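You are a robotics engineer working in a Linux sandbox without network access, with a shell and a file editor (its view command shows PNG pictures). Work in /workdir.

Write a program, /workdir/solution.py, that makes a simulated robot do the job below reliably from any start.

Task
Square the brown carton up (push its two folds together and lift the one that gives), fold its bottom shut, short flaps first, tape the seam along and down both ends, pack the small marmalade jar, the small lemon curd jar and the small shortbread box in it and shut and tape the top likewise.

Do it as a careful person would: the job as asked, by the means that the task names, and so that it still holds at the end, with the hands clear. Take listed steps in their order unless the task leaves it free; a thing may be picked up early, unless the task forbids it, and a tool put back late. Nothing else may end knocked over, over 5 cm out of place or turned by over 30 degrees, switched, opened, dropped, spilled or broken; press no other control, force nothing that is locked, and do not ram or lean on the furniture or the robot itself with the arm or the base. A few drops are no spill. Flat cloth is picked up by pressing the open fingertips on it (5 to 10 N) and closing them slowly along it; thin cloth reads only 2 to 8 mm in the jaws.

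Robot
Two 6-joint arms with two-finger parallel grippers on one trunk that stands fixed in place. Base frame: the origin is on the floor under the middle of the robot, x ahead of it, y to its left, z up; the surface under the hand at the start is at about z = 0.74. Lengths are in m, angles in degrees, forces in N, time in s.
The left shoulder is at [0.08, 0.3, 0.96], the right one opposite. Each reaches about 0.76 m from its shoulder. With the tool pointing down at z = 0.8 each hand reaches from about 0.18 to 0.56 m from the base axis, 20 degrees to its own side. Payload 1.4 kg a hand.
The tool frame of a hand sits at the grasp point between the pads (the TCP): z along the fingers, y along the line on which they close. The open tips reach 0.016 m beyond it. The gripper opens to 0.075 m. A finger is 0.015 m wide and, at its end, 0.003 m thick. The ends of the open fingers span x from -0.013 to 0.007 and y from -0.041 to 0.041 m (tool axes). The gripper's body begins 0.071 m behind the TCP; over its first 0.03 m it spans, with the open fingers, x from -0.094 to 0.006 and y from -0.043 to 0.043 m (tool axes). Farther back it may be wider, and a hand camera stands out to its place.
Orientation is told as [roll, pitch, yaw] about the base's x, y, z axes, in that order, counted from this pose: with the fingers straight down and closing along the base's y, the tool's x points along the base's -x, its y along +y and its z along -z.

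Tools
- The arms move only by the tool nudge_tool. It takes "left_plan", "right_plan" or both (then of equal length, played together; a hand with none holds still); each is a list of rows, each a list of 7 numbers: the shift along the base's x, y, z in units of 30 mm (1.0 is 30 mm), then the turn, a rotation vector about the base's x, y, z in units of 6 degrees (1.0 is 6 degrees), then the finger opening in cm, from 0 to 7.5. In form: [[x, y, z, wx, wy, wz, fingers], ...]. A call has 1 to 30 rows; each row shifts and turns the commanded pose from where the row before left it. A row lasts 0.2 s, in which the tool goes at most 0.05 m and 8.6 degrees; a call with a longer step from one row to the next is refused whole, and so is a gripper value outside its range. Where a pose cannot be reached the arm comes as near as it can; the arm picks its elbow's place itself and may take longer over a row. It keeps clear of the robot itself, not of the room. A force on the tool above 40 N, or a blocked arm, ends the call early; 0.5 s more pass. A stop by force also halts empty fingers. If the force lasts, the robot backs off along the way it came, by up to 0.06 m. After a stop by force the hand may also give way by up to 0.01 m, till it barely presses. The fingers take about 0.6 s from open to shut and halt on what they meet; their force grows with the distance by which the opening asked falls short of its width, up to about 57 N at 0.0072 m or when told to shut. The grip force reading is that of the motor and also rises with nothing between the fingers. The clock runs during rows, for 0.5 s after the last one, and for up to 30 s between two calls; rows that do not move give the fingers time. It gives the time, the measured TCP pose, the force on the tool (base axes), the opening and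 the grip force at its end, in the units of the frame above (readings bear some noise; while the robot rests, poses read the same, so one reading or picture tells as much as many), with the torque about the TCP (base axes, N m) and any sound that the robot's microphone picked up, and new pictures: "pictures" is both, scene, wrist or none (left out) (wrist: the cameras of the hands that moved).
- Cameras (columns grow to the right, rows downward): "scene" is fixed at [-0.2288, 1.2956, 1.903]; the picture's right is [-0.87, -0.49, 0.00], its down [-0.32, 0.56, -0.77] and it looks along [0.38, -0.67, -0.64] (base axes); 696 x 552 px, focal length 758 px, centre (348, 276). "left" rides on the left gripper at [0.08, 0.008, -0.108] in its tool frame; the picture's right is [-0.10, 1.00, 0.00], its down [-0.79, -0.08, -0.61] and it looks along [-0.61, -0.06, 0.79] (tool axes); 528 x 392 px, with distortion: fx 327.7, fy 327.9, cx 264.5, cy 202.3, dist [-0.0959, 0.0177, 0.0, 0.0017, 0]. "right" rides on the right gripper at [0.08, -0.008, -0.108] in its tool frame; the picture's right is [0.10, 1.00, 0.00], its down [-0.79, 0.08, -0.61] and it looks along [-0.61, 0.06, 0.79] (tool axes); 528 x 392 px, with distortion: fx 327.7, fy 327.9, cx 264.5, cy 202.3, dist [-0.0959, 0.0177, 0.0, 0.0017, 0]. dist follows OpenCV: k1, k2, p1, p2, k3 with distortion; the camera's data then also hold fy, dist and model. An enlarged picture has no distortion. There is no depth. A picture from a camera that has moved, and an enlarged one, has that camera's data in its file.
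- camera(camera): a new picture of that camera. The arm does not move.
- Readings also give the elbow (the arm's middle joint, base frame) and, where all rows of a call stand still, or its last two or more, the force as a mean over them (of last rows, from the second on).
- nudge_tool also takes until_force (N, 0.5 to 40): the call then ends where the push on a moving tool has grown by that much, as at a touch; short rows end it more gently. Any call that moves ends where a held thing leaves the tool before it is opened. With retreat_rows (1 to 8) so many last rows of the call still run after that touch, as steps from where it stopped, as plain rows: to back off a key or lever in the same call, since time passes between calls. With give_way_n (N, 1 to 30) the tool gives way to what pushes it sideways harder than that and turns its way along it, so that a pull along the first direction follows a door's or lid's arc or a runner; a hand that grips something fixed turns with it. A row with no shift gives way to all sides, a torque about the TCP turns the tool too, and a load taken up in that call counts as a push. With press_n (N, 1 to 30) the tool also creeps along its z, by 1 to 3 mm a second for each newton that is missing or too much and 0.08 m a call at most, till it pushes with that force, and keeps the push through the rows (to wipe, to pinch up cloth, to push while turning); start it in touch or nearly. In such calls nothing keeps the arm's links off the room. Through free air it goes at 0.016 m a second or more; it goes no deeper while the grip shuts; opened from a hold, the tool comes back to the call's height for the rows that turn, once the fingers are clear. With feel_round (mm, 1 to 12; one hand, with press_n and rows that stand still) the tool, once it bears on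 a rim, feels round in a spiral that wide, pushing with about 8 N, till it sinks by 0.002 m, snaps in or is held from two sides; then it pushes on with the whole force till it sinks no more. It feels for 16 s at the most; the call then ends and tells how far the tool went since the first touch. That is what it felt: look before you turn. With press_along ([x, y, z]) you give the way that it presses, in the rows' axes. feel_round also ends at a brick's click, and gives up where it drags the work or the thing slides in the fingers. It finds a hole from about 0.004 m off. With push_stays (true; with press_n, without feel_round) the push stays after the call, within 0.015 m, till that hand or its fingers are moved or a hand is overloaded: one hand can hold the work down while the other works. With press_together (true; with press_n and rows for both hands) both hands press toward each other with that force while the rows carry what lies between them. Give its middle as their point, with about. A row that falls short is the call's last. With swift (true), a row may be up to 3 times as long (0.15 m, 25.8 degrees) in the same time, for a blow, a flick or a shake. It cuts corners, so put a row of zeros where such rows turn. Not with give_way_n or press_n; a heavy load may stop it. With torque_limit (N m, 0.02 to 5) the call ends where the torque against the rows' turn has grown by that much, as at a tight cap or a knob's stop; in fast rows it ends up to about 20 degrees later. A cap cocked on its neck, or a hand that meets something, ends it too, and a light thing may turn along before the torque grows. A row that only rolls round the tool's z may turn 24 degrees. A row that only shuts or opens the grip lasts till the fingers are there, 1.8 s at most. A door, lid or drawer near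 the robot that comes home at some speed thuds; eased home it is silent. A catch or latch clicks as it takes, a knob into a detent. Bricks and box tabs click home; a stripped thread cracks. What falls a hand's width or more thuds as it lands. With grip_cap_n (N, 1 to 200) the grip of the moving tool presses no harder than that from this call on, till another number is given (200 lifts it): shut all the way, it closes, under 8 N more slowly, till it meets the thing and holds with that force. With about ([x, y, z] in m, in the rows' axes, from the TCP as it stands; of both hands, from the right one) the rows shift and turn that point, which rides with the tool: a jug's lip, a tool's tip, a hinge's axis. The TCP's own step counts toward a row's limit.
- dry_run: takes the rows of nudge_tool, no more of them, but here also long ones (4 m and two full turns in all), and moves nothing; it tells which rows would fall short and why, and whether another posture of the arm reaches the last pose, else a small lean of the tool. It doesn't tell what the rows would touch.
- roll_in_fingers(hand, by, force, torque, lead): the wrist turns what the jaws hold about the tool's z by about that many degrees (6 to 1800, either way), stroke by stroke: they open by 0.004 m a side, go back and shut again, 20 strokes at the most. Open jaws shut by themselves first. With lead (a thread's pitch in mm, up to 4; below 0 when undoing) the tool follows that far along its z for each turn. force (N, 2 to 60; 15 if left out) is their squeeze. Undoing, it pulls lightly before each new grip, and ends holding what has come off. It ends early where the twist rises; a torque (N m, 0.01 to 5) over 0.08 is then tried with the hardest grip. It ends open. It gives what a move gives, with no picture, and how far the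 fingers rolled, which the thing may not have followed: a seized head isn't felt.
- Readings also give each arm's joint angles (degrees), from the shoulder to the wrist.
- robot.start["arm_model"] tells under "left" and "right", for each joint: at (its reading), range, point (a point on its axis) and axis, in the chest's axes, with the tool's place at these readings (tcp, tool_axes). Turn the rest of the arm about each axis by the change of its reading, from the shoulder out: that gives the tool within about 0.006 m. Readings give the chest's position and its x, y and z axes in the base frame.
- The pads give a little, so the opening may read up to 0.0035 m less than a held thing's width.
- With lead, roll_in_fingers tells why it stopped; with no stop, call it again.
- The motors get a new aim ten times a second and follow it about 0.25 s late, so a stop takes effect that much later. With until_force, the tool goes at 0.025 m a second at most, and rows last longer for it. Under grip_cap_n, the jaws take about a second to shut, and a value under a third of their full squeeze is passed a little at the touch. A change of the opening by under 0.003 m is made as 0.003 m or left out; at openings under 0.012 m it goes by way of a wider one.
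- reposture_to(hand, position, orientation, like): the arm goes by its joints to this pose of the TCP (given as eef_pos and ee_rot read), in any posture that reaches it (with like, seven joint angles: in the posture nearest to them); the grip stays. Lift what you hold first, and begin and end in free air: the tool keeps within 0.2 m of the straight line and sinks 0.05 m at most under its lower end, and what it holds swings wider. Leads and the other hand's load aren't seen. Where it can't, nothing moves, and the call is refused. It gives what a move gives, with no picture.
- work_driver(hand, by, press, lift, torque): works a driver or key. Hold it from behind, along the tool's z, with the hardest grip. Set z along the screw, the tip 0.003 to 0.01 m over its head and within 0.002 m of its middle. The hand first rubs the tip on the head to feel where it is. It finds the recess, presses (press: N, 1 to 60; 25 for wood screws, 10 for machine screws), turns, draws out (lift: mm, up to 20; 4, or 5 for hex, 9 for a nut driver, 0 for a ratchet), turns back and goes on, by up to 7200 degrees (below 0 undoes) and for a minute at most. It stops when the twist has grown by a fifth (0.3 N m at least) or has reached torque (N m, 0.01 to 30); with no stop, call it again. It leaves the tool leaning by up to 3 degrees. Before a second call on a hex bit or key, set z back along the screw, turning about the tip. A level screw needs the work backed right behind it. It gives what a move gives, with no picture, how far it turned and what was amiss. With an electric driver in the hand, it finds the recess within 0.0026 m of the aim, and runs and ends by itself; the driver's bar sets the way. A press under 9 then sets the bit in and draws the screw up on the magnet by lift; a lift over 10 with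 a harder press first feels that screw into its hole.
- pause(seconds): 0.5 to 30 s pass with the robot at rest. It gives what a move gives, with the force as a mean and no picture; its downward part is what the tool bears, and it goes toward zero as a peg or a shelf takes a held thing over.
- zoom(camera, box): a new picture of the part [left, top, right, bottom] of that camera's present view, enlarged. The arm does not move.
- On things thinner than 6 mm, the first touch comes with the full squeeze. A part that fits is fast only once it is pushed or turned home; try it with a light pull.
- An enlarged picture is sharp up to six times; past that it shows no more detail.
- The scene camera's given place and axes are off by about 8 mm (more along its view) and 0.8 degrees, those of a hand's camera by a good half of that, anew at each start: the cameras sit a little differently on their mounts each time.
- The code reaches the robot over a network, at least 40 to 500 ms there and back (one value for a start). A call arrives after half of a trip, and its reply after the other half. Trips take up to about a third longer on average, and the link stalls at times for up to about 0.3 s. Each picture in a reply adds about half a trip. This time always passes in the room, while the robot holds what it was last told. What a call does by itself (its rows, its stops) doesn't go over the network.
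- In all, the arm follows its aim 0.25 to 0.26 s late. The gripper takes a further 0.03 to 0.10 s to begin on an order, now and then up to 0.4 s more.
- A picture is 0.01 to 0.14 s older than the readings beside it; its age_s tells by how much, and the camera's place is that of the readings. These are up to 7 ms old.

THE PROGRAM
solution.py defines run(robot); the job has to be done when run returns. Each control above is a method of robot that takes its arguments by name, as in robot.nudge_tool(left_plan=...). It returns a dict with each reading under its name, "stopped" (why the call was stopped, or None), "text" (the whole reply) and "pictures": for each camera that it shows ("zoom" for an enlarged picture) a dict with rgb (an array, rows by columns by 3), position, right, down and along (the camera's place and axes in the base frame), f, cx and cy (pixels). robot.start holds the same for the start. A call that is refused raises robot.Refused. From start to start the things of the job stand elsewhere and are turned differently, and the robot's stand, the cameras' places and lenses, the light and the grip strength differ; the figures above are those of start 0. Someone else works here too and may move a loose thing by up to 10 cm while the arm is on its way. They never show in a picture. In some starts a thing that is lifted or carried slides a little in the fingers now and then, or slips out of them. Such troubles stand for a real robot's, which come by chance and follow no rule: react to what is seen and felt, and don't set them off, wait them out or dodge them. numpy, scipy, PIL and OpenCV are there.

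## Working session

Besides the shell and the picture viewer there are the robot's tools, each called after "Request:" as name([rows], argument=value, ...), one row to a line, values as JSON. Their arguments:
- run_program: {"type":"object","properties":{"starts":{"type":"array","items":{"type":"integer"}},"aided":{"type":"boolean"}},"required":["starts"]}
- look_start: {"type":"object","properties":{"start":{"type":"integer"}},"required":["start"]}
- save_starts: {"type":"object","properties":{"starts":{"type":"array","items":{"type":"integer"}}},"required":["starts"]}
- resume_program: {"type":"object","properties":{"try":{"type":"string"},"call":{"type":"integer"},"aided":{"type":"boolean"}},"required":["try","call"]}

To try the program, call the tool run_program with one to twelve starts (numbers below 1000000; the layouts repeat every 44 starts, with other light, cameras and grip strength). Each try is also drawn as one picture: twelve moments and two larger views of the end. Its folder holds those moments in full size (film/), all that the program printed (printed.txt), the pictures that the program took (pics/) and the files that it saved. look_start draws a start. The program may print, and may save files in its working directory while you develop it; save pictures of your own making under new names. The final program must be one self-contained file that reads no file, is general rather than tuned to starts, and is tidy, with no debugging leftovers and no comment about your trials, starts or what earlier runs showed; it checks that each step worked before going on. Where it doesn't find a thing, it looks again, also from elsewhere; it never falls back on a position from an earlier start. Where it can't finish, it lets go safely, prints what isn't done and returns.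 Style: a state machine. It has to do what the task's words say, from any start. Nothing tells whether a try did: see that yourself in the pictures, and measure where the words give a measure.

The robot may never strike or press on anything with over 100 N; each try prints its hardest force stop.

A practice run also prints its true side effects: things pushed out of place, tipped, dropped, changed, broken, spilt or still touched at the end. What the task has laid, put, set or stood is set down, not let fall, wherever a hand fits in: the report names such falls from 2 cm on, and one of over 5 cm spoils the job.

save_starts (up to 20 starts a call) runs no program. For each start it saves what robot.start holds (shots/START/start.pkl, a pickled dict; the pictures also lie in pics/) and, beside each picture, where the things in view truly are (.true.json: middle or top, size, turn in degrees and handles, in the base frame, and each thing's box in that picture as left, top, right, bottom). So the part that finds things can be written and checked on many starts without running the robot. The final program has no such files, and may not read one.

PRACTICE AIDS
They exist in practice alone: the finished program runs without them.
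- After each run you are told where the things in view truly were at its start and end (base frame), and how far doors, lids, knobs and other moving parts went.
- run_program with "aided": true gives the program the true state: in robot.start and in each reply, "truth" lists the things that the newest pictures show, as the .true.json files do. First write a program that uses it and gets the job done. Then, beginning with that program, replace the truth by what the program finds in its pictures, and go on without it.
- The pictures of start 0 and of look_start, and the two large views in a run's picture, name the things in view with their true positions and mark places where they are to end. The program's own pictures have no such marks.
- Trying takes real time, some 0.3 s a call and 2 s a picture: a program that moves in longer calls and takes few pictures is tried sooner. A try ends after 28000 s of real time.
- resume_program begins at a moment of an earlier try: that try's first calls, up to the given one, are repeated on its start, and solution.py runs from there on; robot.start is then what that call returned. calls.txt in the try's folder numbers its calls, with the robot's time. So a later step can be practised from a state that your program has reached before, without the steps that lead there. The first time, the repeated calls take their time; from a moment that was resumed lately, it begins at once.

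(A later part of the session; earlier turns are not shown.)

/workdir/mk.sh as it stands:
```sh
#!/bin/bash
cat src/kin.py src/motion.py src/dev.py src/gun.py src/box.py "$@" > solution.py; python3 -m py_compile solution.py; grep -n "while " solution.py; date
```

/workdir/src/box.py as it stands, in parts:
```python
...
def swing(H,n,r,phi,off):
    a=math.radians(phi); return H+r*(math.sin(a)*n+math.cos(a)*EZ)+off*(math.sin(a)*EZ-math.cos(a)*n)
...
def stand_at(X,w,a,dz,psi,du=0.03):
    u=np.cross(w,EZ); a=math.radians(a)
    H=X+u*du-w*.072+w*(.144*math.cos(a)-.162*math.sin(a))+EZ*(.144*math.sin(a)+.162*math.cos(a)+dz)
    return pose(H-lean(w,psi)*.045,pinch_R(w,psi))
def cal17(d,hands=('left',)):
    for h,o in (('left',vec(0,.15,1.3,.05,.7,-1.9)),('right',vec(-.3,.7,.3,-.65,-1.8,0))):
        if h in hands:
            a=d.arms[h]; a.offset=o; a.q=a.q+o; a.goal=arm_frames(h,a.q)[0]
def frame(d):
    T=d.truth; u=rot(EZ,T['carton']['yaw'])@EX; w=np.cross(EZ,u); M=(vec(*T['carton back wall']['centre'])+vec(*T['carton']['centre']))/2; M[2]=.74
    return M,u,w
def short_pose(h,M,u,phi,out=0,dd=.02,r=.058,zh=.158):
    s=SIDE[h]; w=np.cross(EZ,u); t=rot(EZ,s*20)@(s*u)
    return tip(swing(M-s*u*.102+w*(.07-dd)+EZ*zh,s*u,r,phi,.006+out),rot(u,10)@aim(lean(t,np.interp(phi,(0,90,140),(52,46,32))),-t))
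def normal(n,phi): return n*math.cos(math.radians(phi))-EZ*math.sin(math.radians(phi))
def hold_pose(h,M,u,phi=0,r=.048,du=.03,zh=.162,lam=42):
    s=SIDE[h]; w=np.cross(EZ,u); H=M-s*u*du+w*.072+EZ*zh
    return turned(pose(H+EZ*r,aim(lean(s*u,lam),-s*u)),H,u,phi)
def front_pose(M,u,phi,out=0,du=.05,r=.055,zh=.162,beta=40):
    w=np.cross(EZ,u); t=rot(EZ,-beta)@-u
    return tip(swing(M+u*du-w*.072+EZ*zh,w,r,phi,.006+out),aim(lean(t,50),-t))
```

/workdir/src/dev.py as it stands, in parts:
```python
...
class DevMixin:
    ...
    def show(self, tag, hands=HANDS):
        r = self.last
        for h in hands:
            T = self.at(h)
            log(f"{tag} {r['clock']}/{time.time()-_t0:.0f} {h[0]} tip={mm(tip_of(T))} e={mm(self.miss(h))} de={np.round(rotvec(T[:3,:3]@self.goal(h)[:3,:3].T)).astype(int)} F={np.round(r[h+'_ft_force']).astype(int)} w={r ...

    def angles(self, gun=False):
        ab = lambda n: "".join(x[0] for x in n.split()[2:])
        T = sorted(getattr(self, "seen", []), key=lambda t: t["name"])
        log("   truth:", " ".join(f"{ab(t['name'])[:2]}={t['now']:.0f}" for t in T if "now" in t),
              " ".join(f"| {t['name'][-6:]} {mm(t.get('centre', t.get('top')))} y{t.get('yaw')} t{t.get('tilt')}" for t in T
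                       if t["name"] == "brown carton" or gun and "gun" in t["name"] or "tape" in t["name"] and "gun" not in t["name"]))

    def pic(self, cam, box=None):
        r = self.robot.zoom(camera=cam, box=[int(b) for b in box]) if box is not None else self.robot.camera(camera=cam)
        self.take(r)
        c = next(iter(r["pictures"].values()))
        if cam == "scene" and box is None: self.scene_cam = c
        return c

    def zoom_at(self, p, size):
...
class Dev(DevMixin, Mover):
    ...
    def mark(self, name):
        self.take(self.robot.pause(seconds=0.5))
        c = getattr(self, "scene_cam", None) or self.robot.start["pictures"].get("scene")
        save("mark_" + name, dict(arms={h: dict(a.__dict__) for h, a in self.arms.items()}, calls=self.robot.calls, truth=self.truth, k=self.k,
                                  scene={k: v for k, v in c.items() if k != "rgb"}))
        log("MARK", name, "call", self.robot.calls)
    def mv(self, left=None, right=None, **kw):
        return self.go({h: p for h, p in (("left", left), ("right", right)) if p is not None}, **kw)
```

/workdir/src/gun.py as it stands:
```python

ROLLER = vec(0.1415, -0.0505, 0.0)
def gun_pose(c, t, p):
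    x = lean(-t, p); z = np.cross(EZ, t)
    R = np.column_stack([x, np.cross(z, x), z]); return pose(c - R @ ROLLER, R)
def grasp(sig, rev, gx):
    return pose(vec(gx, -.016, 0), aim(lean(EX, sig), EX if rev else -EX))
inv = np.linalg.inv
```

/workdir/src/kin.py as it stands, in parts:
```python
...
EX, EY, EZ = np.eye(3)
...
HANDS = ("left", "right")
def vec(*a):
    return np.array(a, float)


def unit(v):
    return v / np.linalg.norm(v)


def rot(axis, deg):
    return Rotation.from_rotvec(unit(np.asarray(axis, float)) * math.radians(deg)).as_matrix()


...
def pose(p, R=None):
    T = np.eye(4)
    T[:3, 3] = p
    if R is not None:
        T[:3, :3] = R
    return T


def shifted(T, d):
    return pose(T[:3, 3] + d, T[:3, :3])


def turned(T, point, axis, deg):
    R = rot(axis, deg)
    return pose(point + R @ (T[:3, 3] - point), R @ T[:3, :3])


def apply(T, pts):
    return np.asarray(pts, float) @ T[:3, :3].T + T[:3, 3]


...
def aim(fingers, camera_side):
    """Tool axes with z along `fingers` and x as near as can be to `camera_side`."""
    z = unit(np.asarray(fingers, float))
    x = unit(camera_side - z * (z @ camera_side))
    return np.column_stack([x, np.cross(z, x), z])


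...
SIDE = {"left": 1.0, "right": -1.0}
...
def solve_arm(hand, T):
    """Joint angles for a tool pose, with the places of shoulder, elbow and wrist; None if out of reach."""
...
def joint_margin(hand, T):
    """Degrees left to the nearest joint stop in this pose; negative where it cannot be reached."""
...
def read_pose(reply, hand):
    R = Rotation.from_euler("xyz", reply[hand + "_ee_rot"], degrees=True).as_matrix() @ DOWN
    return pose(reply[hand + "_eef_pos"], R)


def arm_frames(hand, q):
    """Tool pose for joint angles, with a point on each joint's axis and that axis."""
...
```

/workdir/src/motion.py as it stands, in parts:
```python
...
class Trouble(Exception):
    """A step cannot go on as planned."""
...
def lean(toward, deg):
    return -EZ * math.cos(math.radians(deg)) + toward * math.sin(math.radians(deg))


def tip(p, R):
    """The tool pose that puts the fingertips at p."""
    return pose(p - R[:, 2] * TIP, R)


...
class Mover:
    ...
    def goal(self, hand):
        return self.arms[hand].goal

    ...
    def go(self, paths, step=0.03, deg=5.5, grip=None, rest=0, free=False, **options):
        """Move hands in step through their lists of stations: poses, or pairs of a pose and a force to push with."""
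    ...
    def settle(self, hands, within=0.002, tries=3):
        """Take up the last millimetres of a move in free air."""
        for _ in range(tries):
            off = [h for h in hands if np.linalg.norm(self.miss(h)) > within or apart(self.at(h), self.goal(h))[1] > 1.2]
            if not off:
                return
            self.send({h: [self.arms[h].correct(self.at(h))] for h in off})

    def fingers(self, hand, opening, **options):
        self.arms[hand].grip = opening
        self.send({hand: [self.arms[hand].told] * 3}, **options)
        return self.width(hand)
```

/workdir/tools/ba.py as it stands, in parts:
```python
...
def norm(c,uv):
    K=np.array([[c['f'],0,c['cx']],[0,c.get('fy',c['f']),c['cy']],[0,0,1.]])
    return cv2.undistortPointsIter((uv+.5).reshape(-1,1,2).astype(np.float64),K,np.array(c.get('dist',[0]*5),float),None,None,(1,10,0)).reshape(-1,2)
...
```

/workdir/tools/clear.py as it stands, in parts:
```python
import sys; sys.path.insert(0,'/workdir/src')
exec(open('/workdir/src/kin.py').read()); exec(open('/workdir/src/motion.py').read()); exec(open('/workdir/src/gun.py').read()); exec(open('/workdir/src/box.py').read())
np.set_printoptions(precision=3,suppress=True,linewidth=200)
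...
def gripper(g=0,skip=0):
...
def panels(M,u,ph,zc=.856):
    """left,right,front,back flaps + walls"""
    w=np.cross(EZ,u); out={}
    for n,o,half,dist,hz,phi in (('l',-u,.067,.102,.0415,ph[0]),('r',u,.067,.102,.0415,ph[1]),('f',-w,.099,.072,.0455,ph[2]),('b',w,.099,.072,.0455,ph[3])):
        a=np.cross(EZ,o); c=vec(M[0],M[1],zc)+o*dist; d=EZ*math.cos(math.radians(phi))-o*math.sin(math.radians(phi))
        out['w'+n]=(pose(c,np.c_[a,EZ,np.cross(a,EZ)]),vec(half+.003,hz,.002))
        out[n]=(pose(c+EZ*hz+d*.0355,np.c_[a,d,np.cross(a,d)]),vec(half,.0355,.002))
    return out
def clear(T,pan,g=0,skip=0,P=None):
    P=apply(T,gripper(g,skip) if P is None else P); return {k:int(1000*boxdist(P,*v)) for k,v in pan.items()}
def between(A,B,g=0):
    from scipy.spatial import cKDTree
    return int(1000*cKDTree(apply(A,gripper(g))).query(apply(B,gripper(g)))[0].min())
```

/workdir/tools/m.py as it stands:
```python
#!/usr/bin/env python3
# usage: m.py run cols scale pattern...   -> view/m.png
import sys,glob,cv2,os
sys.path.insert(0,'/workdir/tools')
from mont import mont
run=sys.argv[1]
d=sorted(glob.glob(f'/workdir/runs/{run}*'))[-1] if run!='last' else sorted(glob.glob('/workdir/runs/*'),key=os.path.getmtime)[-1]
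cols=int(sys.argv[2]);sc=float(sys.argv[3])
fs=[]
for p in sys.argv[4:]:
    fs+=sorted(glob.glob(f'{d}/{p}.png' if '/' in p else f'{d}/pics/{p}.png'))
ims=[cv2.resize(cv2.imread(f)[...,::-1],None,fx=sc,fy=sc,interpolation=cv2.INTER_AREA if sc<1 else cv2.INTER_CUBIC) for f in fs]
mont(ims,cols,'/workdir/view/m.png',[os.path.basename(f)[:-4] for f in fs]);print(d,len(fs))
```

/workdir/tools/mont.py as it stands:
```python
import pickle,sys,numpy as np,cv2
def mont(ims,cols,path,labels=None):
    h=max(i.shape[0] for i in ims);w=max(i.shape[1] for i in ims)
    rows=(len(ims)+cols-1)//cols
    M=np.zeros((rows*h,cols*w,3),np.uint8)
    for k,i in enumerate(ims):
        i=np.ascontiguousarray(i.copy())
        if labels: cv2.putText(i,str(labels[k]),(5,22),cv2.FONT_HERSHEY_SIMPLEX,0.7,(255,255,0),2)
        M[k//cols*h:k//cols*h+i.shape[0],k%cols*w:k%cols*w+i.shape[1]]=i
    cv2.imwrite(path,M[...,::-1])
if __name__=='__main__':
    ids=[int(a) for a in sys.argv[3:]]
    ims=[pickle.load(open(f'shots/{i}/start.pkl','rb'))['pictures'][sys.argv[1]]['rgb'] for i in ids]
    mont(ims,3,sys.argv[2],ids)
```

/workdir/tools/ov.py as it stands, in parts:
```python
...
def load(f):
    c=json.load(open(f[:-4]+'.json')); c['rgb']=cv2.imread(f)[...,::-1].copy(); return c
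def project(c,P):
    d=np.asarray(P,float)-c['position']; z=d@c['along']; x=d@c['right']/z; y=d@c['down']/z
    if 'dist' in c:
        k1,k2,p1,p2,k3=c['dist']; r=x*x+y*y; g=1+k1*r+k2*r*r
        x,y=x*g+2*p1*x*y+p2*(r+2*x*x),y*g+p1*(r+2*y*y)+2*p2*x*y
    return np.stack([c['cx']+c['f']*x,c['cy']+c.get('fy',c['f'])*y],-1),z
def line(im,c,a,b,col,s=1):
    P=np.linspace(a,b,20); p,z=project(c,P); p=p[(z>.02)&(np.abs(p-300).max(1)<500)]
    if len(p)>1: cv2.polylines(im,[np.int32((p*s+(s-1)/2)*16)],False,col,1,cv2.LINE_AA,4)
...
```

Request:
resume_program(try="032_start17", call=67, aided=true)

```text
start 17: the program ran to its end; ended at 134 s after 30 calls; force stops 0; side effects: gr carton back bottom is still touched; gr carton front bottom is still touched; picture: runs/033_start17/film.png
truly, at the start (base frame, m): brown carton middle [0.421, 0.073, 0.742], turned -95.0 degrees; small marmalade jar middle [0.397, 0.376, 0.771], turned 36.0 degrees; brown carton inside top [0.382, 0.076, 0.813], turned -95.0 degrees; small lemon curd jar middle [0.524, 0.442, 0.771], turned 104.0 degrees; small shortbread box middle [0.574, -0.13, 0.76], turned 68.0 degrees; brown carton back bottom flap middle [0.329, -0.06, 0.751], turned to 0.0 degrees (shut 90.0, open 0.0); brown carton left bottom flap middle [0.346, 0.109, 0.748], turned to 0.0 degrees (shut 90.0, open 0.0); brown carton back wall middle [0.41, -0.067, 0.751], turned to 178.0 degrees (shut 90.0, open 0.0); brown carton front bottom flap middle [0.34, 0.079, 0.742], turned to 0.0 degrees (shut 90.0, open 0.0); brown carton left wall middle [0.424, 0.103, 0.748], turned to 2.0 degrees (shut 90.0, open 0.0); brown carton back top flap middle [0.491, -0.073, 0.751], turned to 0.0 degrees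 (shut 90.0, open 0.0); brown carton left top flap middle [0.501, 0.097, 0.748], turned to 0.0 degrees (shut 90.0, open 0.0); brown carton front top flap middle [0.502, 0.066, 0.742], turned to 0.0 degrees (shut 90.0, open 0.0); red tape gun middle [0.532, -0.289, 0.769], turned 3.0 degrees
truly, at the end (base frame, m): brown carton middle [0.406, -0.019, 0.812], turned -49.0 degrees; small marmalade jar middle [0.397, 0.376, 0.771], turned 36.0 degrees; small lemon curd jar middle [0.524, 0.442, 0.771], turned 104.0 degrees; small shortbread box middle [0.583, -0.133, 0.76], turned 59.0 degrees; brown carton back bottom flap middle [0.399, -0.018, 0.976], turned to 1.6 degrees (shut 90.0, open 0.0); brown carton front bottom flap middle [0.352, -0.066, 0.85], turned to -0.8 degrees (shut 90.0, open 0.0); brown carton left bottom flap middle [0.348, 0.026, 0.902], turned to 67.1 degrees (shut 90.0, open 0.0); brown carton right bottom flap middle [0.437, -0.081, 0.901], turned to 63.7 degrees (shut 90.0, open 0.0); brown carton back wall middle [0.454, 0.029, 0.938], turned to 87.8 degrees (shut 90.0, open 0.0); brown carton left wall middle [0.363, 0.082, 0.875], turned to 92.2 degrees (shut 90.0, open 0.0); brown carton right wall middle [0.497, -0.072, 0.875], turned to 92.2 degrees (shut 90.0, open 0.0); brown carton back top flap middle [0.508, 0.076, 0.899], turned to 1.0 degrees (shut 90.0, open 0.0); brown carton front top flap middle [0.417, -0.01, 0.765], turned to -108.3 degrees (shut 90.0, open 0.0); brown carton left top flap middle [0.415, 0.127, 0.838], turned to -0.4 degrees (shut 90.0, open 0.0); brown carton right top flap middle [0.548, -0.027, 0.838], turned to 1.0 degrees (shut 90.0, open 0.0); red tape gun middle [0.532, -0.289, 0.769], turned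 3.0 degrees
truly, parts that move: brown carton back bottom flap turns from 90 (shut) to 0 (open) degrees: 0 at the start, -3.5 to 7.1 on the way, 1.6 at the end; brown carton left bottom flap turns from 90 (shut) to 0 (open) degrees: 0 at the start, 0 to 127.7 on the way, 67.1 at the end; brown carton back wall turns from 90 (shut) to 0 (open) degrees: 178 at the start, 84.1 to 178 on the way, 87.8 at the end; brown carton front bottom flap turns from 90 (shut) to 0 (open) degrees: 0 at the start, -1.5 to 7 on the way, -0.8 at the end; brown carton left wall turns from 90 (shut) to 0 (open) degrees: 2 at the start, 2 to 95.9 on the way, 92.2 at the end; brown carton back top flap turns from 90 (shut) to 0 (open) degrees: 0 at the start, 0 to 4.8 on the way, 1 at the end; brown carton left top flap turns from 90 (shut) to 0 (open) degrees: 0 at the start, -2.5 to 0 on the way, -0.4 at the end; brown carton front top flap turns from 90 (shut) to 0 (open) degrees: 0 at the start, -119.4 to 1.3 on the way, -108.3 at the end
```

```bash
cd /workdir && ./L | cut -c1-220; tools/m.py last 4 0.5 '*zoom*' '*left*'
```

```text
L115 93.8/122 l tip=[393  23 865] e=[-11  13 -14] de=[3 3 1] F=[-5  5  2] w=0.0
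L115 93.8/122 r tip=[447 -41 941] e=[2 3 6] de=[2 0 0] F=[-5 -1  9] w=2.4
   truth: bb=1 bt=4 bw=94 fb=-2 ft=1 lb=128 lt=0 lw=86 rb=-0 rt=-0 rw=86 | carton [303 -67 856] y-71.0 t90
back 97.1/136 l tip=[381  80 986] e=[ 3 -3  7] de=[ 0 -1  0] F=[ 6 -4  2] w=0.0
back 97.1/136 r tip=[447 -41 941] e=[3 3 6] de=[2 0 0] F=[-5 -1 10] w=2.4
   truth: bb=1 bt=4 bw=93 fb=-2 ft=1 lb=69 lt=0 lw=87 rb=-0 rt=-0 rw=87 | carton [304 -67 857] y-71.0 t90
free 101.8/149 l tip=[380  81 984] e=[ 1 -3  4] de=[ 0 -1  0] F=[ 4 -5  2] w=0.0
free 101.8/149 r tip=[ 537 -183  968] e=[73  0 -3] de=[  1 -17  -1] F=[-15   0  -6] w=50.3
   truth: bb=-4 bt=2 bw=93 fb=-2 lb=69 lt=0 lw=87 rb=-0 rt=-0 rw=87 | carton [310 -71 856] y-70.0 t90
held 109.1/167 l tip=[445  -9 938] e=[ 5 -1  0] de=[ 0 -1  1] F=[-8  6  2] w=2.4
held 109.1/167 r tip=[ 538 -184  968] e=[74 -1 -3] de=[  1 -17   0] F=[-12   2  -6] w=50.3
   truth: bb=1 bt=1 bw=93 fb=-2 ft=1 lb=67 lt=0 lw=87 rb=-0 rt=-0 rw=87 | carton [319 -71 856] y-69.0 t90
R115 116.6/198 l tip=[447  -7 938] e=[7 1 0] de=[ 0 -1  1] F=[-5  6  4] w=2.7
R115 116.6/198 r tip=[442 -88 872] e=[ 5 -8 -7] de=[-1  0 -2] F=[-6 -1  3] w=0.0
   truth: bb=1 bt=3 bw=93 fb=-2 ft=-1 lb=67 lt=0 lw=87 rb=124 rt=-0 rw=87 | carton [321 -70 856] y-69.0 t90
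front0 120.8/217 l tip=[446  -8 938] e=[6 0 0] de=[ 0 -1  1] F=[-5  4  2] w=2.7
front0 120.8/217 r tip=[ 311 -133  957] e=[2 0 0] de=[ 0  0 -1] F=[ 0 -3  3] w=0.0
   truth: bb=1 bt=2 bw=93 fb=-1 ft=-0 lb=67 lt=0 lw=87 rb=72 rt=-0 rw=87 | carton [321 -72 856] y-69.0 t90
MARK shorts call 89
front90 126.0/240 l tip=[471   4 938] e=[31 12  0] de=[ 2 -5  5] F=[-1  5  1] w=2.7
front90 126.0/240 r tip=[ 369 -115  886] e=[-20 -13 -20] de=[-4  6 -2] F=[-3 -5 11] w=0.0
   truth: bb=6 bt=5 bw=90 fb=7 ft=-4 lb=68 lt=0 lw=90 rb=64 rt=-0 rw=90 | carton [359 -73 856] y-64.0 t90
twist 129.4/253 l tip=[423 -29 956] e=[  4 -12  36] de=[-4 -4 -1] F=[-3 -1 13] w=2.7
twist 129.4/253 r tip=[ 359 -124  863] e=[-30 -22 -43] de=[-7  9 -3] F=[-3 -2  1] w=0.0
   truth: bb=7 bt=1 bw=90 fb=1 ft=-119 lb=68 lt=-2 lw=90 rb=65 rt=2 rw=90 | carton [428 -51 799] y-62.0 t34
out 132.8/263 l tip=[379   1 966] e=[ 2 -2  7] de=[-1 -1  0] F=[ 6 -6  0] w=15.0
out 132.8/263 r tip=[ 365 -122  865] e=[-25 -20 -41] de=[-6  8 -3] F=[-3 -2  2] w=0.0
   truth: bb=2 bt=1 bw=88 fb=-1 ft=-108 lb=67 lt=-0 lw=92 rb=64 rt=1 rw=92 | carton [406 -19 812] y-49.0 t28
MARK twisted call 97
/workdir/runs/033_start17 9
```

View /workdir/view/m.png

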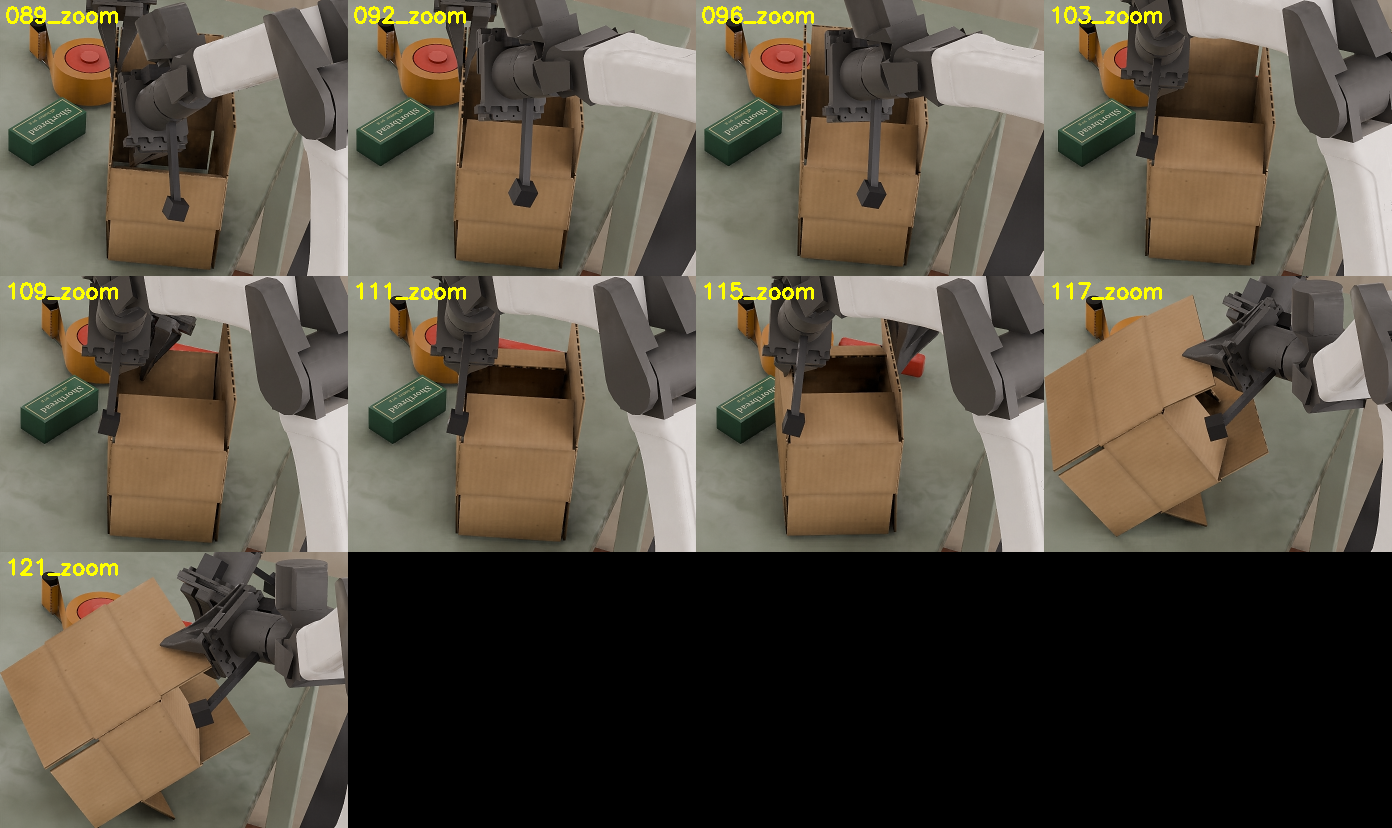

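```bash
cd /workdir
python3 - <<'E'
s=open('src/box.py').read()
a=s.index('def short_pose'); b=s.index('def normal')
s=s[:a]+'''def short_pose(h,M,u,phi,out=0,dd=.02,r=.058,zh=.158):
    s=SIDE[h]; w=np.cross(EZ,u); k=np.interp(phi,(55,115),(1,0)); t=rot(EZ,s*20*k)@(s*u)
    p=swing(M-s*u*.102+w*(.07-dd)*k+EZ*zh,s*u,r,phi,.006+out)
    return tip(p,rot(u,10*k)@aim(lean(t,np.interp(phi,(0,70,110,150),(52,46,25,5))),-t))
'''+s[b:]
open('src/box.py','w').write(s)
E
cat > /tmp/t.py <<'E'
exec(open('/workdir/tools/clear.py').read())
M=vec(.372,-.051,.74); u=rot(EZ,-71)@EX; w=np.cross(EZ,u)
for h,o,ph in (('left',stand_at(vec(.37,-.05,.74),rot(EZ,20)@EX,0,0,0),lambda p:(p,0,0,0)),('right',hold_pose('left',M,u),lambda p:(85,p,0,0))):
  for phi in (0,60,90,110,130,150):
    T=short_pose(h,M,u,phi); print(phi,round(joint_margin(h,T)),clear(T,panels(M,u,ph(phi)),0,.008),between(T,o))
G=stand_at(vec(.37,-.05,.74),rot(EZ,20)@EX,0,0,0)
for T in (G,shifted(G,-G[:3,2]*.05),turned(shifted(G,-G[:3,2]*.05),G[:3,3],EZ,-30),pose(G[:3,3]+u*.12+EZ*.04-w*.03,aim(lean(w,45),-w))): print(joint_margin('right',T))
E
python3 /tmp/t.py
```

```text
0 42 {'wl': 57, 'l': 1, 'wr': 217, 'r': 204, 'wf': 110, 'f': 72, 'wb': 59, 'b': 19} 88
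60 53 {'wl': 48, 'l': 7, 'wr': 157, 'r': 149, 'wf': 82, 'f': 43, 'wb': 38, 'b': 20} 27
90 65 {'wl': 41, 'l': 6, 'wr': 138, 'r': 110, 'wf': 66, 'f': 32, 'wb': 45, 'b': 14} 12
110 50 {'wl': 36, 'l': 5, 'wr': 121, 'r': 86, 'wf': 55, 'f': 26, 'wb': 54, 'b': 21} 7
130 40 {'wl': 29, 'l': 3, 'wr': 96, 'r': 76, 'wf': 43, 'f': 25, 'wb': 43, 'b': 24} 12
150 30 {'wl': 21, 'l': 1, 'wr': 81, 'r': 76, 'wf': 34, 'f': 24, 'wb': 34, 'b': 24} 13
0 34 {'wl': 217, 'l': 150, 'wr': 57, 'r': 1, 'wf': 110, 'f': 72, 'wb': 59, 'b': 19} 94
60 43 {'wl': 157, 'l': 91, 'wr': 48, 'r': 7, 'wf': 82, 'f': 43, 'wb': 38, 'b': 20} 33
90 37 {'wl': 138, 'l': 69, 'wr': 41, 'r': 6, 'wf': 66, 'f': 32, 'wb': 45, 'b': 14} 18
110 31 {'wl': 121, 'l': 61, 'wr': 36, 'r': 5, 'wf': 55, 'f': 26, 'wb': 54, 'b': 21} 12
130 31 {'wl': 96, 'l': 44, 'wr': 29, 'r': 3, 'wf': 43, 'f': 24, 'wb': 43, 'b': 25} 15
150 32 {'wl': 81, 'l': 21, 'wr': 21, 'r': 1, 'wf': 34, 'f': 24, 'wb': 34, 'b': 24} 18
10.29209193445287
-4.755838355238666
34.63779813577445
64.8817888525193
```

```bash
cd /workdir && sed -i 's/w\*(.07-dd)\*k+EZ\*zh/w*((.085-dd)*k-.015)+EZ*zh/' src/box.py && cat > exp/g2.py <<'E'
def run(robot):
    d=Dev(robot,('032','x')); l=['left']; r=['right']; u=rot(EZ,-71)@EX; w=np.cross(EZ,u); M=vec(.372,-.051,.74)
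    def look(tag): d.show(tag); d.zoom_at(M+EZ*.15,.45); d.angles()
    P=lambda h,phi,f=0,**k: (short_pose(h,M,u,phi,**k),f*normal(SIDE[h]*u,phi))
    d.mv(left=[P('left',20),P('left',40,2)]+[P('left',a,3) for a in (55,70,85,100,115,130,145)],step=.015); look('L145')
    d.mv(left=[P('left',125,2),P('left',105),P('left',80,out=.02),shifted(P('left',60,out=.02)[0],EZ*.03-u*.06)],step=.03); 
    G=d.goal('right'); d.mv(right=G); d.fingers('right',6)
    d.mv(right=[turned(shifted(G,u*.06+EZ*.05),G[:3,3]+EZ*.05,u,25),pose(G[:3,3]+u*.12+EZ*.05-w*.03,aim(lean(w,45),-w))]); cal17(d,r); look('free'); M,u,w=frame(d)
    K=dict(du=.05,lam=48)
    H=hold_pose('left',M,u,**K); d.mv(left=[shifted(H,-H[:3,2]*.07)],grip=5,free=True); d.settle(l,.003,1)
    d.mv(left=H,step=.02); d.fingers('left',0); d.mv(left=(H,-EZ*4)); look('held'); M,u,w=frame(d)
    k=dict(dd=.045)
    d.mv(right=[shifted(P('right',0,out=.04,**k)[0],EZ*.02),P('right',0,out=.02,**k)],grip=0,free=True); d.settle(r,.003,1)
    d.mv(right=[P('right',0,**k),P('right',15,1,**k)]+[P('right',a,3,**k) for a in (30,45,60,75,90,105,120,135,150)],step=.015); look('R150')
    Q=lambda phi,f=0,**k: (front_pose(M,u,phi,du=.02,**k),f*normal(w,phi))
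    d.mv(right=[P('right',125,2,**k),P('right',105,**k),P('right',80,out=.02,**k),shifted(P('right',30,out=.02,**k)[0],EZ*.04),shifted(Q(0,out=.025)[0],EZ*.04),Q(0,out=.025)],step=.03); d.settle(r,.003,1); look('front0')
    d.k.update(M=M,u=u); d.mark('shorts')
    d.mv(right=[Q(0),Q(15,2),Q(35,3)],step=.012); look('front35')
    if d.truth['carton front bottom flap']['now']<22: return
    d.mv(right=[Q(a,5) for a in (45,60,75,92)],step=.012); look('front90')
    d.mv(left=[(hold_pose('left',M,u,a,**K),-EZ*3) for a in (15,30,45,60)],step=.012); look('twist')
    d.mark('twisted')
E
./mk.sh exp/g2.py
```

```text
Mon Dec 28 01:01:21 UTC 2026
```

Request:
resume_program(try="032_start17", call=67, aided=true)

```text
start 17: the program ran to its end; ended at 120 s after 21 calls; force stops 0; side effects: gr carton back bottom is still touched; gr carton right bottom is still touched; picture: runs/034_start17/film.png
truly, at the start (base frame, m): brown carton middle [0.421, 0.073, 0.742], turned -95.0 degrees; small marmalade jar middle [0.397, 0.376, 0.771], turned 36.0 degrees; brown carton inside top [0.382, 0.076, 0.813], turned -95.0 degrees; small lemon curd jar middle [0.524, 0.442, 0.771], turned 104.0 degrees; small shortbread box middle [0.574, -0.13, 0.76], turned 68.0 degrees; brown carton back bottom flap middle [0.329, -0.06, 0.751], turned to 0.0 degrees (shut 90.0, open 0.0); brown carton left bottom flap middle [0.346, 0.109, 0.748], turned to 0.0 degrees (shut 90.0, open 0.0); brown carton back wall middle [0.41, -0.067, 0.751], turned to 178.0 degrees (shut 90.0, open 0.0); brown carton front bottom flap middle [0.34, 0.079, 0.742], turned to 0.0 degrees (shut 90.0, open 0.0); brown carton left wall middle [0.424, 0.103, 0.748], turned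 to 2.0 degrees (shut 90.0, open 0.0); brown carton back top flap middle [0.491, -0.073, 0.751], turned to 0.0 degrees (shut 90.0, open 0.0); brown carton left top flap middle [0.501, 0.097, 0.748], turned to 0.0 degrees (shut 90.0, open 0.0); brown carton front top flap middle [0.502, 0.066, 0.742], turned to 0.0 degrees (shut 90.0, open 0.0); red tape gun middle [0.532, -0.289, 0.769], turned 3.0 degrees
truly, at the end (base frame, m): brown carton middle [0.249, 0.016, 0.858], turned -107.0 degrees; small marmalade jar middle [0.397, 0.376, 0.771], turned 36.0 degrees; brown carton inside top [0.316, -0.008, 0.9], turned -107.0 degrees; small lemon curd jar middle [0.524, 0.442, 0.771], turned 104.0 degrees; small shortbread box middle [0.574, -0.13, 0.76], turned 68.0 degrees; brown carton back bottom flap middle [0.369, -0.039, 0.941], turned to 17.2 degrees (shut 90.0, open 0.0); brown carton right bottom flap middle [0.281, -0.115, 0.93], turned to -4.1 degrees (shut 90.0, open 0.0); brown carton left bottom flap middle [0.331, 0.053, 0.921], turned to 66.0 degrees (shut 90.0, open 0.0); brown carton back wall middle [0.383, -0.038, 0.862], turned to 94.7 degrees (shut 90.0, open 0.0); brown carton right wall middle [0.286, -0.108, 0.853], turned to 85.3 degrees (shut 90.0, open 0.0); brown carton left wall middle [0.346, 0.086, 0.867], turned to 85.3 degrees (shut 90.0, open 0.0); brown carton front bottom flap middle [0.243, 0.012, 0.939], turned to -4.6 degrees (shut 90.0, open 0.0); brown carton back top flap middle [0.389, -0.034, 0.781], turned to -4.2 degrees (shut 90.0, open 0.0); brown carton right top flap middle [0.289, -0.105, 0.776], turned to -2.2 degrees (shut 90.0, open 0.0); brown carton left top flap middle [0.35, 0.09, 0.79], turned to 0.0 degrees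 (shut 90.0, open 0.0); brown carton front top flap middle [0.255, 0.019, 0.777], turned to 3.2 degrees (shut 90.0, open 0.0)
truly, parts that move: brown carton back bottom flap turns from 90 (shut) to 0 (open) degrees: 0 at the start, -4.7 to 17.2 on the way, 17.2 at the end; brown carton left bottom flap turns from 90 (shut) to 0 (open) degrees: 0 at the start, 0 to 116.5 on the way, 66 at the end; brown carton back wall turns from 90 (shut) to 0 (open) degrees: 178 at the start, 88.6 to 178 on the way, 94.7 at the end; brown carton front bottom flap turns from 90 (shut) to 0 (open) degrees: 0 at the start, -4.6 to 0 on the way, -4.6 at the end; brown carton left wall turns from 90 (shut) to 0 (open) degrees: 2 at the start, 2 to 91.4 on the way, 85.3 at the end; brown carton back top flap turns from 90 (shut) to 0 (open) degrees: 0 at the start, -4.2 to 12.9 on the way, -4.2 at the end; brown carton left top flap turns from 90 (shut) to 0 (open) degrees: 0 at the start, 0 to 0 on the way, 0 at the end; brown carton front top flap turns from 90 (shut) to 0 (open) degrees: 0 at the start, 0 to 3.2 on the way, 3.2 at the end
```

```bash
cd /workdir && ./L | cut -c1-220; tools/m.py last 4 0.5 '*zoom*' '*left*'
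```

```text
   >> 94.2 None ['left hand out of reach, approached as far as the arm can: row 21 (row 21: the arm would meet the other arm; short by 0.006 m and 4.0 degrees)', 'the left forearm leant on something, up to 13 N']
L145 94.2/19 l tip=[364  -1 885] e=[0 0 0] de=[0 0 0] F=[-4  9  3] w=0.0
L145 94.2/19 r tip=[442 -42 941] e=[-3  2  6] de=[2 1 0] F=[-3 -2 11] w=2.4
   truth: bb=-0 bt=-1 bw=93 fb=-2 ft=1 lb=100 lt=0 lw=87 rb=-0 rt=-0 rw=87 | carton [299 -71 856] y-71.0 t90
   >> 95.3 None ['left hand out of reach, approached as far as the arm can: row 1 (row 1: the arm would meet the other arm; short by 0.034 m and 6.0 degrees)', 'the left forearm leant on something, up to 7 N']
   >> 96.2 None ['right hand out of reach, approached as far as the arm can: row 1 (row 1: the arm would meet the other arm; short by 0.009 m and 1.0 degrees)', 'the left forearm leant on something, up to 7 N']
   >> 97.9 None ['the left forearm leant on something, up to 6 N']
   >> 98.8 None ['right hand out of reach, approached as far as the arm can: row 1 (row 1: the arm would meet the other arm; short by 0.013 m and 4.0 degrees)']
free 98.8/32 l tip=[349   6 872] e=[-14   6 -14] de=[ 3  3 -1] F=[-1  2  3] w=0.0
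free 98.8/32 r tip=[450 -49 908] e=[0 0 0] de=[0 0 0] F=[0 0 4] w=60.5
   truth: bb=-4 bt=-0 bw=93 fb=-1 ft=1 lb=116 lt=0 lw=87 rb=-0 rt=-0 rw=87 | carton [288 -69 856] y-70.0 t90
held 106.6/52 l tip=[404  12 934] e=[-7 -1 -6] de=[ 1 -1 -3] F=[-9  7  5] w=2.7
held 106.6/52 r tip=[452 -49 908] e=[1 0 0] de=[0 0 0] F=[-1 -1  2] w=60.2
   truth: bb=1 bt=2 bw=94 fb=-3 ft=0 lb=67 lt=0 lw=86 rb=-1 rt=-0 rw=86 | carton [275 -46 856] y-75.0 t90
   >> 109.6 stopped in row 7 (right hand): the held thing left the tool; the commanded pose is now the measured one ['stopped in row 7 (right hand): the held thing left the tool; the commanded pose is now the measured on
   >> 113.7 None ['right hand out of reach, approached as far as the arm can: row 17 (row 17: the arm would meet the other arm; short by 0.006 m and 4.0 degrees)']
R150 113.7/78 l tip=[400  -5 933] e=[-11 -18  -6] de=[  2  -8 -15] F=[ 1 10  0] w=3.4
R150 113.7/78 r tip=[ 408 -103  931] e=[0 0 0] de=[0 0 0] F=[  1 -15  20] w=3.1
   truth: bb=12 bt=13 bw=94 fb=-1 ft=0 lb=66 lt=0 lw=86 rb=-2 rt=-0 rw=86 | carton [271 -34 857] y-87.0 t91
   >> 114.8 None ['right hand out of reach, approached as far as the arm can: row 1 (row 1: the arm would meet the other arm; short by 0.038 m and 8.0 degrees)']
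front0 114.8/84 l tip=[400  -5 933] e=[-11 -18  -6] de=[  2  -8 -15] F=[ 1 10  2] w=3.4
front0 114.8/84 r tip=[ 408 -103  930] e=[0 0 0] de=[0 0 0] F=[  1 -15  20] w=3.1
   truth: bb=12 bt=13 bw=94 fb=-1 ft=0 lb=66 lt=0 lw=86 rb=-2 rt=-0 rw=86 | carton [271 -34 857] y-87.0 t91
MARK shorts call 86
front35 120.2/104 l tip=[372  -9 939] e=[-39 -22   0] de=[  0  -7 -22] F=[-2 17  4] w=11.6
front35 120.2/104 r tip=[343 -93 940] e=[ 36 -30 -11] de=[ -9 -16   3] F=[ -8 -25  24] w=3.7
   truth: bb=17 bt=-4 bw=95 fb=-5 ft=3 lb=66 lt=0 lw=85 rb=-4 rt=-2 rw=85 | carton [249  16 858] y-107.0 t88
/workdir/runs/034_start17 6
```

View /workdir/view/m.png

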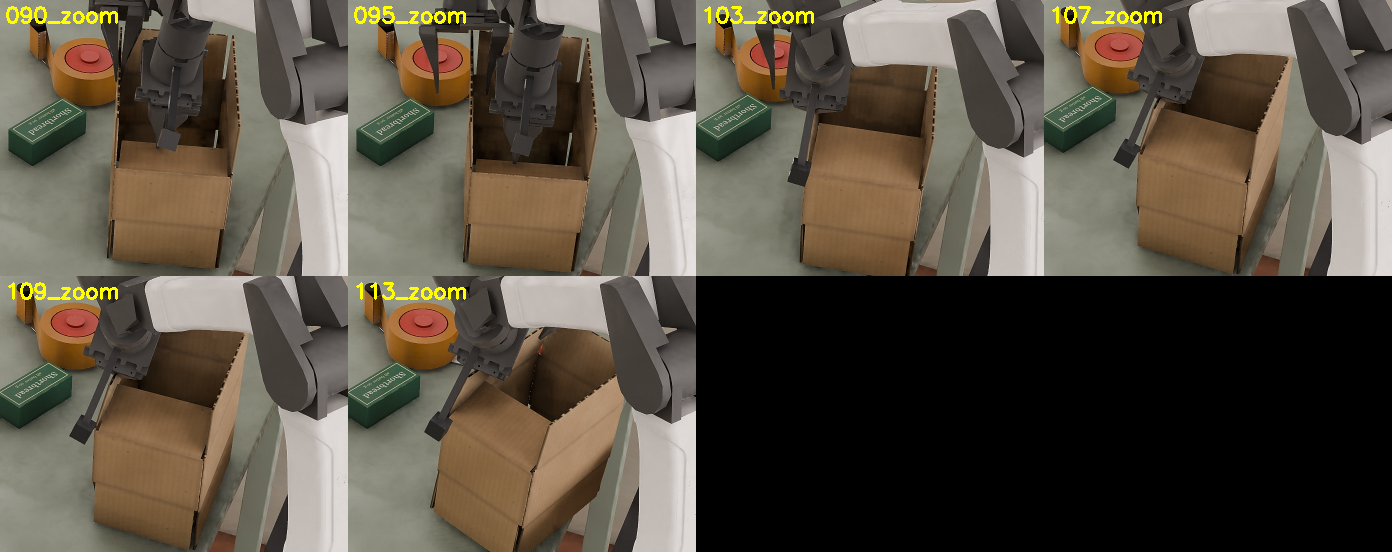

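```bash
cd /workdir && cat > /tmp/t.py <<'E'
exec(open('/workdir/tools/ov.py').read().split("if __name__")[0])
import pickle
ims=[]
for s in (0,17,5):
    S=pickle.load(open(f'shots/{s}/start.pkl','rb')); c=load(f'shots/{s}/pics/000_scene.png'); k=4
    im=cv2.resize(c['rgb'],None,fx=k,fy=k,interpolation=cv2.INTER_CUBIC)
    for h in HANDS:
        T=read_pose(S,h); q=solve_arm(h,T)[0]; _,P,A=arm_frames(h,q)
        for i in range(5): line(im,c,P[i],P[i+1],(255,255,0),k)
        line(im,c,P[5],T[:3,3],(255,255,0),k)
        line(im,c,P[3]-A[3]*.05,P[3]+A[3]*.05,(0,255,0),k); line(im,c,P[4],P[4]+A[4]*SIDE[h]*.1,(255,0,0),k)
        for t in (.05,.1):
            p,z=project(c,P[4]+A[4]*SIDE[h]*t); cv2.circle(im,tuple(np.int32(p*k)),int(c['f']*.03/z*k),(255,0,0),1)
        if h=='left': p,z=project(c,P[4]); m=np.int32(p*k)
    x0,y0=max(0,m[0]-230),max(0,m[1]-280); ims.append(cv2.copyMakeBorder(im,0,600,0,600,0)[y0:y0+600,x0:x0+460])
cv2.imwrite('view/m.png',np.hstack(ims)[...,::-1])
E
python3 /tmp/t.py; cat runs/034_start17/calls.txt | sed -n '67,69p' | cut -c1-300
```

```text
67 89.3 s pause
68 94.2 s nudge_tool
69 94.4 s zoom
```

View /workdir/view/m.png

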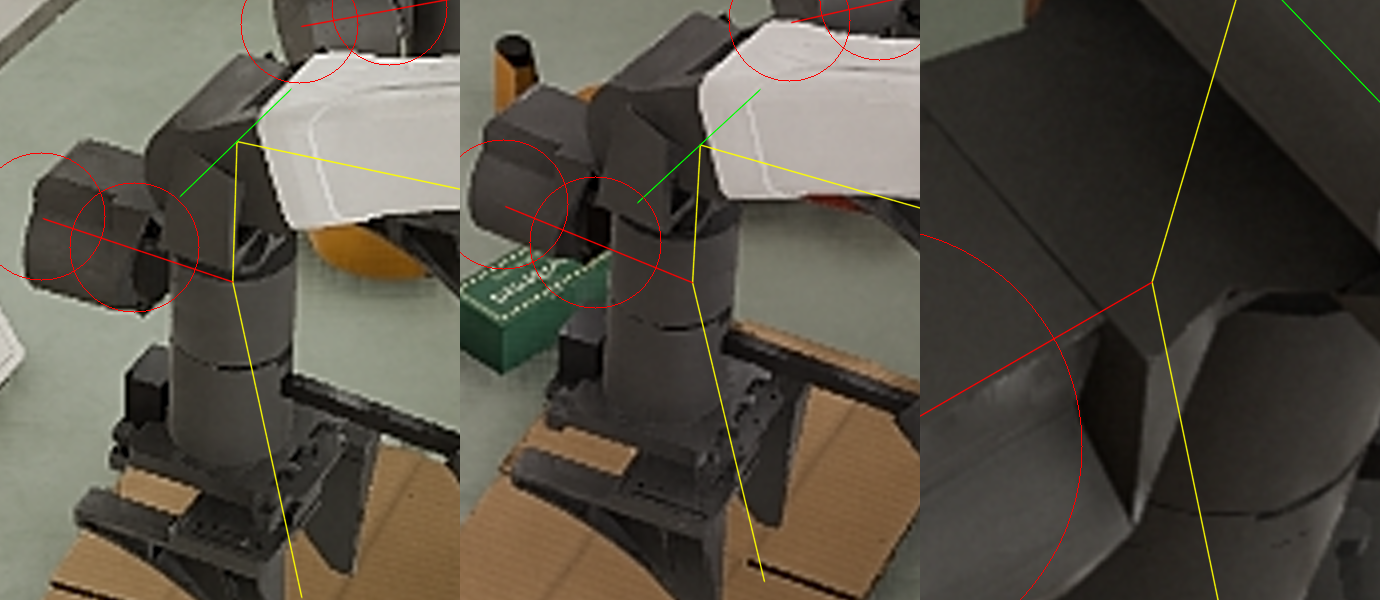

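```bash
cd /workdir && cat >> tools/clear.py <<'E'
def balls(h,T,g=0):
    q=solve_arm(h,T)[0]; _,P,A=arm_frames(h,q); o=A[4]*SIDE[h]; up=unit(P[3]-P[4]); B=[]
    def cap(a,b,r):
        for t in np.linspace(0,1,max(2,int(np.linalg.norm(b-a)/.015))): B.append([*(a+t*(b-a)),r])
    cap(P[4]+o*.045+up*.008,P[4]+o*.075+up*.008,.042); cap(P[3]-A[3]*.015,P[3]+A[3]*.015,.042); cap(P[3]+o*.03,P[4]+o*.02,.04); cap(P[2],P[3],.036); cap(P[1],P[2],.04)
    G=apply(T,gripper(g)[::2]); return np.vstack([B,np.c_[G,np.zeros(len(G))]])
def gap(L,R,gl=0,gr=0):
    from scipy.spatial.distance import cdist
    a,b=balls('left',L,gl),balls('right',R,gr); return int(1000*(cdist(a[:,:3],b[:,:3])-a[:,3:]-b[:,3]).min())
E
cat > /tmp/t.py <<'E'
exec(open('/workdir/tools/clear.py').read())
M=vec(.372,-.051,.74); u=rot(EZ,-71)@EX; w=np.cross(EZ,u)
G=stand_at(vec(.37,-.05,.74),rot(EZ,20)@EX,0,0,0)
print([(p,gap(short_pose('left',M,u,p),G)) for p in (60,80,90,100,107,115)])
def sp(h,phi,lam,yaw,roll,dw,r=.055):
    s=SIDE[h]; t=rot(EZ,s*yaw)@(s*u)
    return tip(swing(M-s*u*.102+w*dw+EZ*.158,s*u,r,phi,.005),rot(u,roll)@aim(lean(t,lam),-t))
print('033',gap(sp('left',125,39,20,10,.05),G))
for du,lam in ((.03,40),(.06,40),(.06,52)):
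  print(du,lam)
  for h,o in (('left','right'),('right','left')):
    Hd=hold_pose(o,M,u,du=du,lam=lam); s=f'{o} holds m{joint_margin(o,Hd):.0f}'
    for a in ((35,0,0,0),(35,20,0,0),(35,0,15,.02),(35,20,10,.03),(25,0,15,.02),(25,0,25,.04)):
        T=sp(h,138,*a); c=clear(T,panels(M,u,(138,0,0,0) if h=='left' else (85,138,0,0)),0,.008)
        s+=f" | {a} g{gap(*((T,Hd) if h=='left' else (Hd,T)))} f{c['f']} w{c['w'+h[0]]}"
    print(s)
E
python3 /tmp/t.py
```

```text
[(60, 30), (80, 20), (90, 17), (100, 17), (107, 12), (115, -3)]
033 35
0.03 40
right holds m10 | (35, 0, 0, 0) g33 f24 w3 | (35, 20, 0, 0) g41 f8 w1 | (35, 0, 15, 0.02) g47 f12 w0 | (35, 20, 10, 0.03) g45 f24 w1 | (25, 0, 15, 0.02) g14 f12 w9 | (25, 0, 25, 0.04) g22 f13 w4
left holds m53 | (35, 0, 0, 0) g48 f24 w3 | (35, 20, 0, 0) g53 f8 w1 | (35, 0, 15, 0.02) g50 f12 w0 | (35, 20, 10, 0.03) g47 f24 w1 | (25, 0, 15, 0.02) g36 f12 w9 | (25, 0, 25, 0.04) g37 f13 w4
0.06 40
right holds m6 | (35, 0, 0, 0) g61 f24 w3 | (35, 20, 0, 0) g67 f8 w1 | (35, 0, 15, 0.02) g73 f12 w0 | (35, 20, 10, 0.03) g71 f24 w1 | (25, 0, 15, 0.02) g39 f12 w9 | (25, 0, 25, 0.04) g46 f13 w4
left holds m54 | (35, 0, 0, 0) g74 f24 w3 | (35, 20, 0, 0) g79 f8 w1 | (35, 0, 15, 0.02) g77 f12 w0 | (35, 20, 10, 0.03) g74 f24 w1 | (25, 0, 15, 0.02) g59 f12 w9 | (25, 0, 25, 0.04) g59 f13 w4
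0.06 52
right holds m4 | (35, 0, 0, 0) g81 f24 w3 | (35, 20, 0, 0) g87 f8 w1 | (35, 0, 15, 0.02) g88 f12 w0 | (35, 20, 10, 0.03) g83 f24 w1 | (25, 0, 15, 0.02) g59 f12 w9 | (25, 0, 25, 0.04) g67 f13 w4
left holds m55 | (35, 0, 0, 0) g83 f24 w3 | (35, 20, 0, 0) g87 f8 w1 | (35, 0, 15, 0.02) g88 f12 w0 | (35, 20, 10, 0.03) g83 f24 w1 | (25, 0, 15, 0.02) g69 f12 w9 | (25, 0, 25, 0.04) g69 f13 w4
```

```bash
cd /workdir && python3 - <<'E'
s=open('src/box.py').read()
a=s.index('def short_pose'); b=s.index('def normal')
s=s[:a]+'''def short_pose(h,M,u,phi,out=0,dd=.02,r=.058,zh=.158):
    s=SIDE[h]; w=np.cross(EZ,u); k=np.interp(phi,(55,115),(1,0)); t=rot(EZ,s*(12+8*k))@(s*u)
    p=swing(M-s*u*.102+w*((.04-dd)*k+.03)+EZ*zh,s*u,r,phi,.006+out)
    return tip(p,rot(u,5+5*k)@aim(lean(t,np.interp(phi,(0,90,138),(52,46,31))),-t))
'''+s[b:]
open('src/box.py','w').write(s)
s=open('src/dev.py').read()
s=s.replace("""    def mv(self, left=None, right=None, **kw):
        return self.go({h: p for h, p in (("left", left), ("right", right)) if p is not None}, **kw)""","""    def mv(self, left=None, right=None, must=True, **kw):
        ok = self.go({h: p for h, p in (("left", left), ("right", right)) if p is not None}, **kw)
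        if must and not ok:
            self.show("CUT"); self.pic("scene"); self.angles(); raise Trouble("cut")
        return ok""")
open('src/dev.py','w').write(s)
s=open('exp/g2.py').read()
s=s.replace("(55,70,85,100,115,130,145)","(55,70,85,100,115,128,138)").replace("120,135,150)","120,130,140)").replace("du=.05,lam=48","du=.055,lam=48")
open('exp/g2.py','w').write(s)
E
cat > /tmp/t.py <<'E'
exec(open('/workdir/tools/clear.py').read())
M=vec(.372,-.051,.74); u=rot(EZ,-71)@EX; w=np.cross(EZ,u)
G=stand_at(vec(.37,-.05,.74),rot(EZ,20)@EX,0,0,0); K=dict(du=.055,lam=48)
print([(p,gap(short_pose('left',M,u,p),G),min(v for k,v in clear(short_pose('left',M,u,p),panels(M,u,(p,0,0,0)),0,.008).items() if k!='l')) for p in (0,60,80,100,115,128,138)])
E1=shifted(short_pose('left',M,u,60,out=.02),EZ*.03-u*.06); print([gap(E1,T,0,.06) for T in (G,turned(shifted(G,u*.06+EZ*.05),G[:3,3]+EZ*.05,u,25))])
H=hold_pose('left',M,u,**K)
print([(p,gap(H,short_pose('right',M,u,p,dd=.045))) for p in (0,60,80,100,115,128,138)])
print([(p,gap(H,front_pose(M,u,p,du=.02))) for p in (0,30,60,90)])
for du,beta in ((.02,40),(.05,40),(.06,20)): print([(p,gap(hold_pose('left',M,u,p,**K),front_pose(M,u,90,du=du,beta=beta))) for p in (0,15,30,45,60)])
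print([(p,clear(hold_pose('left',M,u,p,**K),panels(M,u,(85,85,90,p)),.004)) for p in (45,60)])
E
python3 /tmp/t.py
```

```text
[(0, 90, 19), (60, 31, 17), (80, 25, 10), (100, 27, 7), (115, 26, 5), (128, 27, 2), (138, 18, 0)]
[100, 152]
[(0, 138), (60, 80), (80, 69), (100, 66), (115, 60), (128, 60), (138, 61)]
[(0, 108), (30, 86), (60, 73), (90, 76)]
[(0, 76), (15, 48), (30, 28), (45, 27), (60, 39)]
[(0, 97), (15, 72), (30, 57), (45, 56), (60, 63)]
[(0, 103), (15, 85), (30, 72), (45, 72), (60, 81)]
[(45, {'wl': 31, 'l': 16, 'wr': 142, 'r': 73, 'wf': 55, 'f': 26, 'wb': 31, 'b': 0}), (60, {'wl': 7, 'l': 5, 'wr': 140, 'r': 71, 'wf': 26, 'f': 4, 'wb': 30, 'b': 0})]
```

```bash
cd /workdir && sed -i "s/\[P('left',a,3) for a in (55,70,85,100,115,128,138)\]/[P('left',a,3) for a in (55,70,85,100,115)]+[P('left',131,5)]/; s/du=.02,\*\*k/du=.05,**k/" exp/g2.py && ./mk.sh exp/g2.py
```

```text
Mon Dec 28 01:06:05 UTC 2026
```

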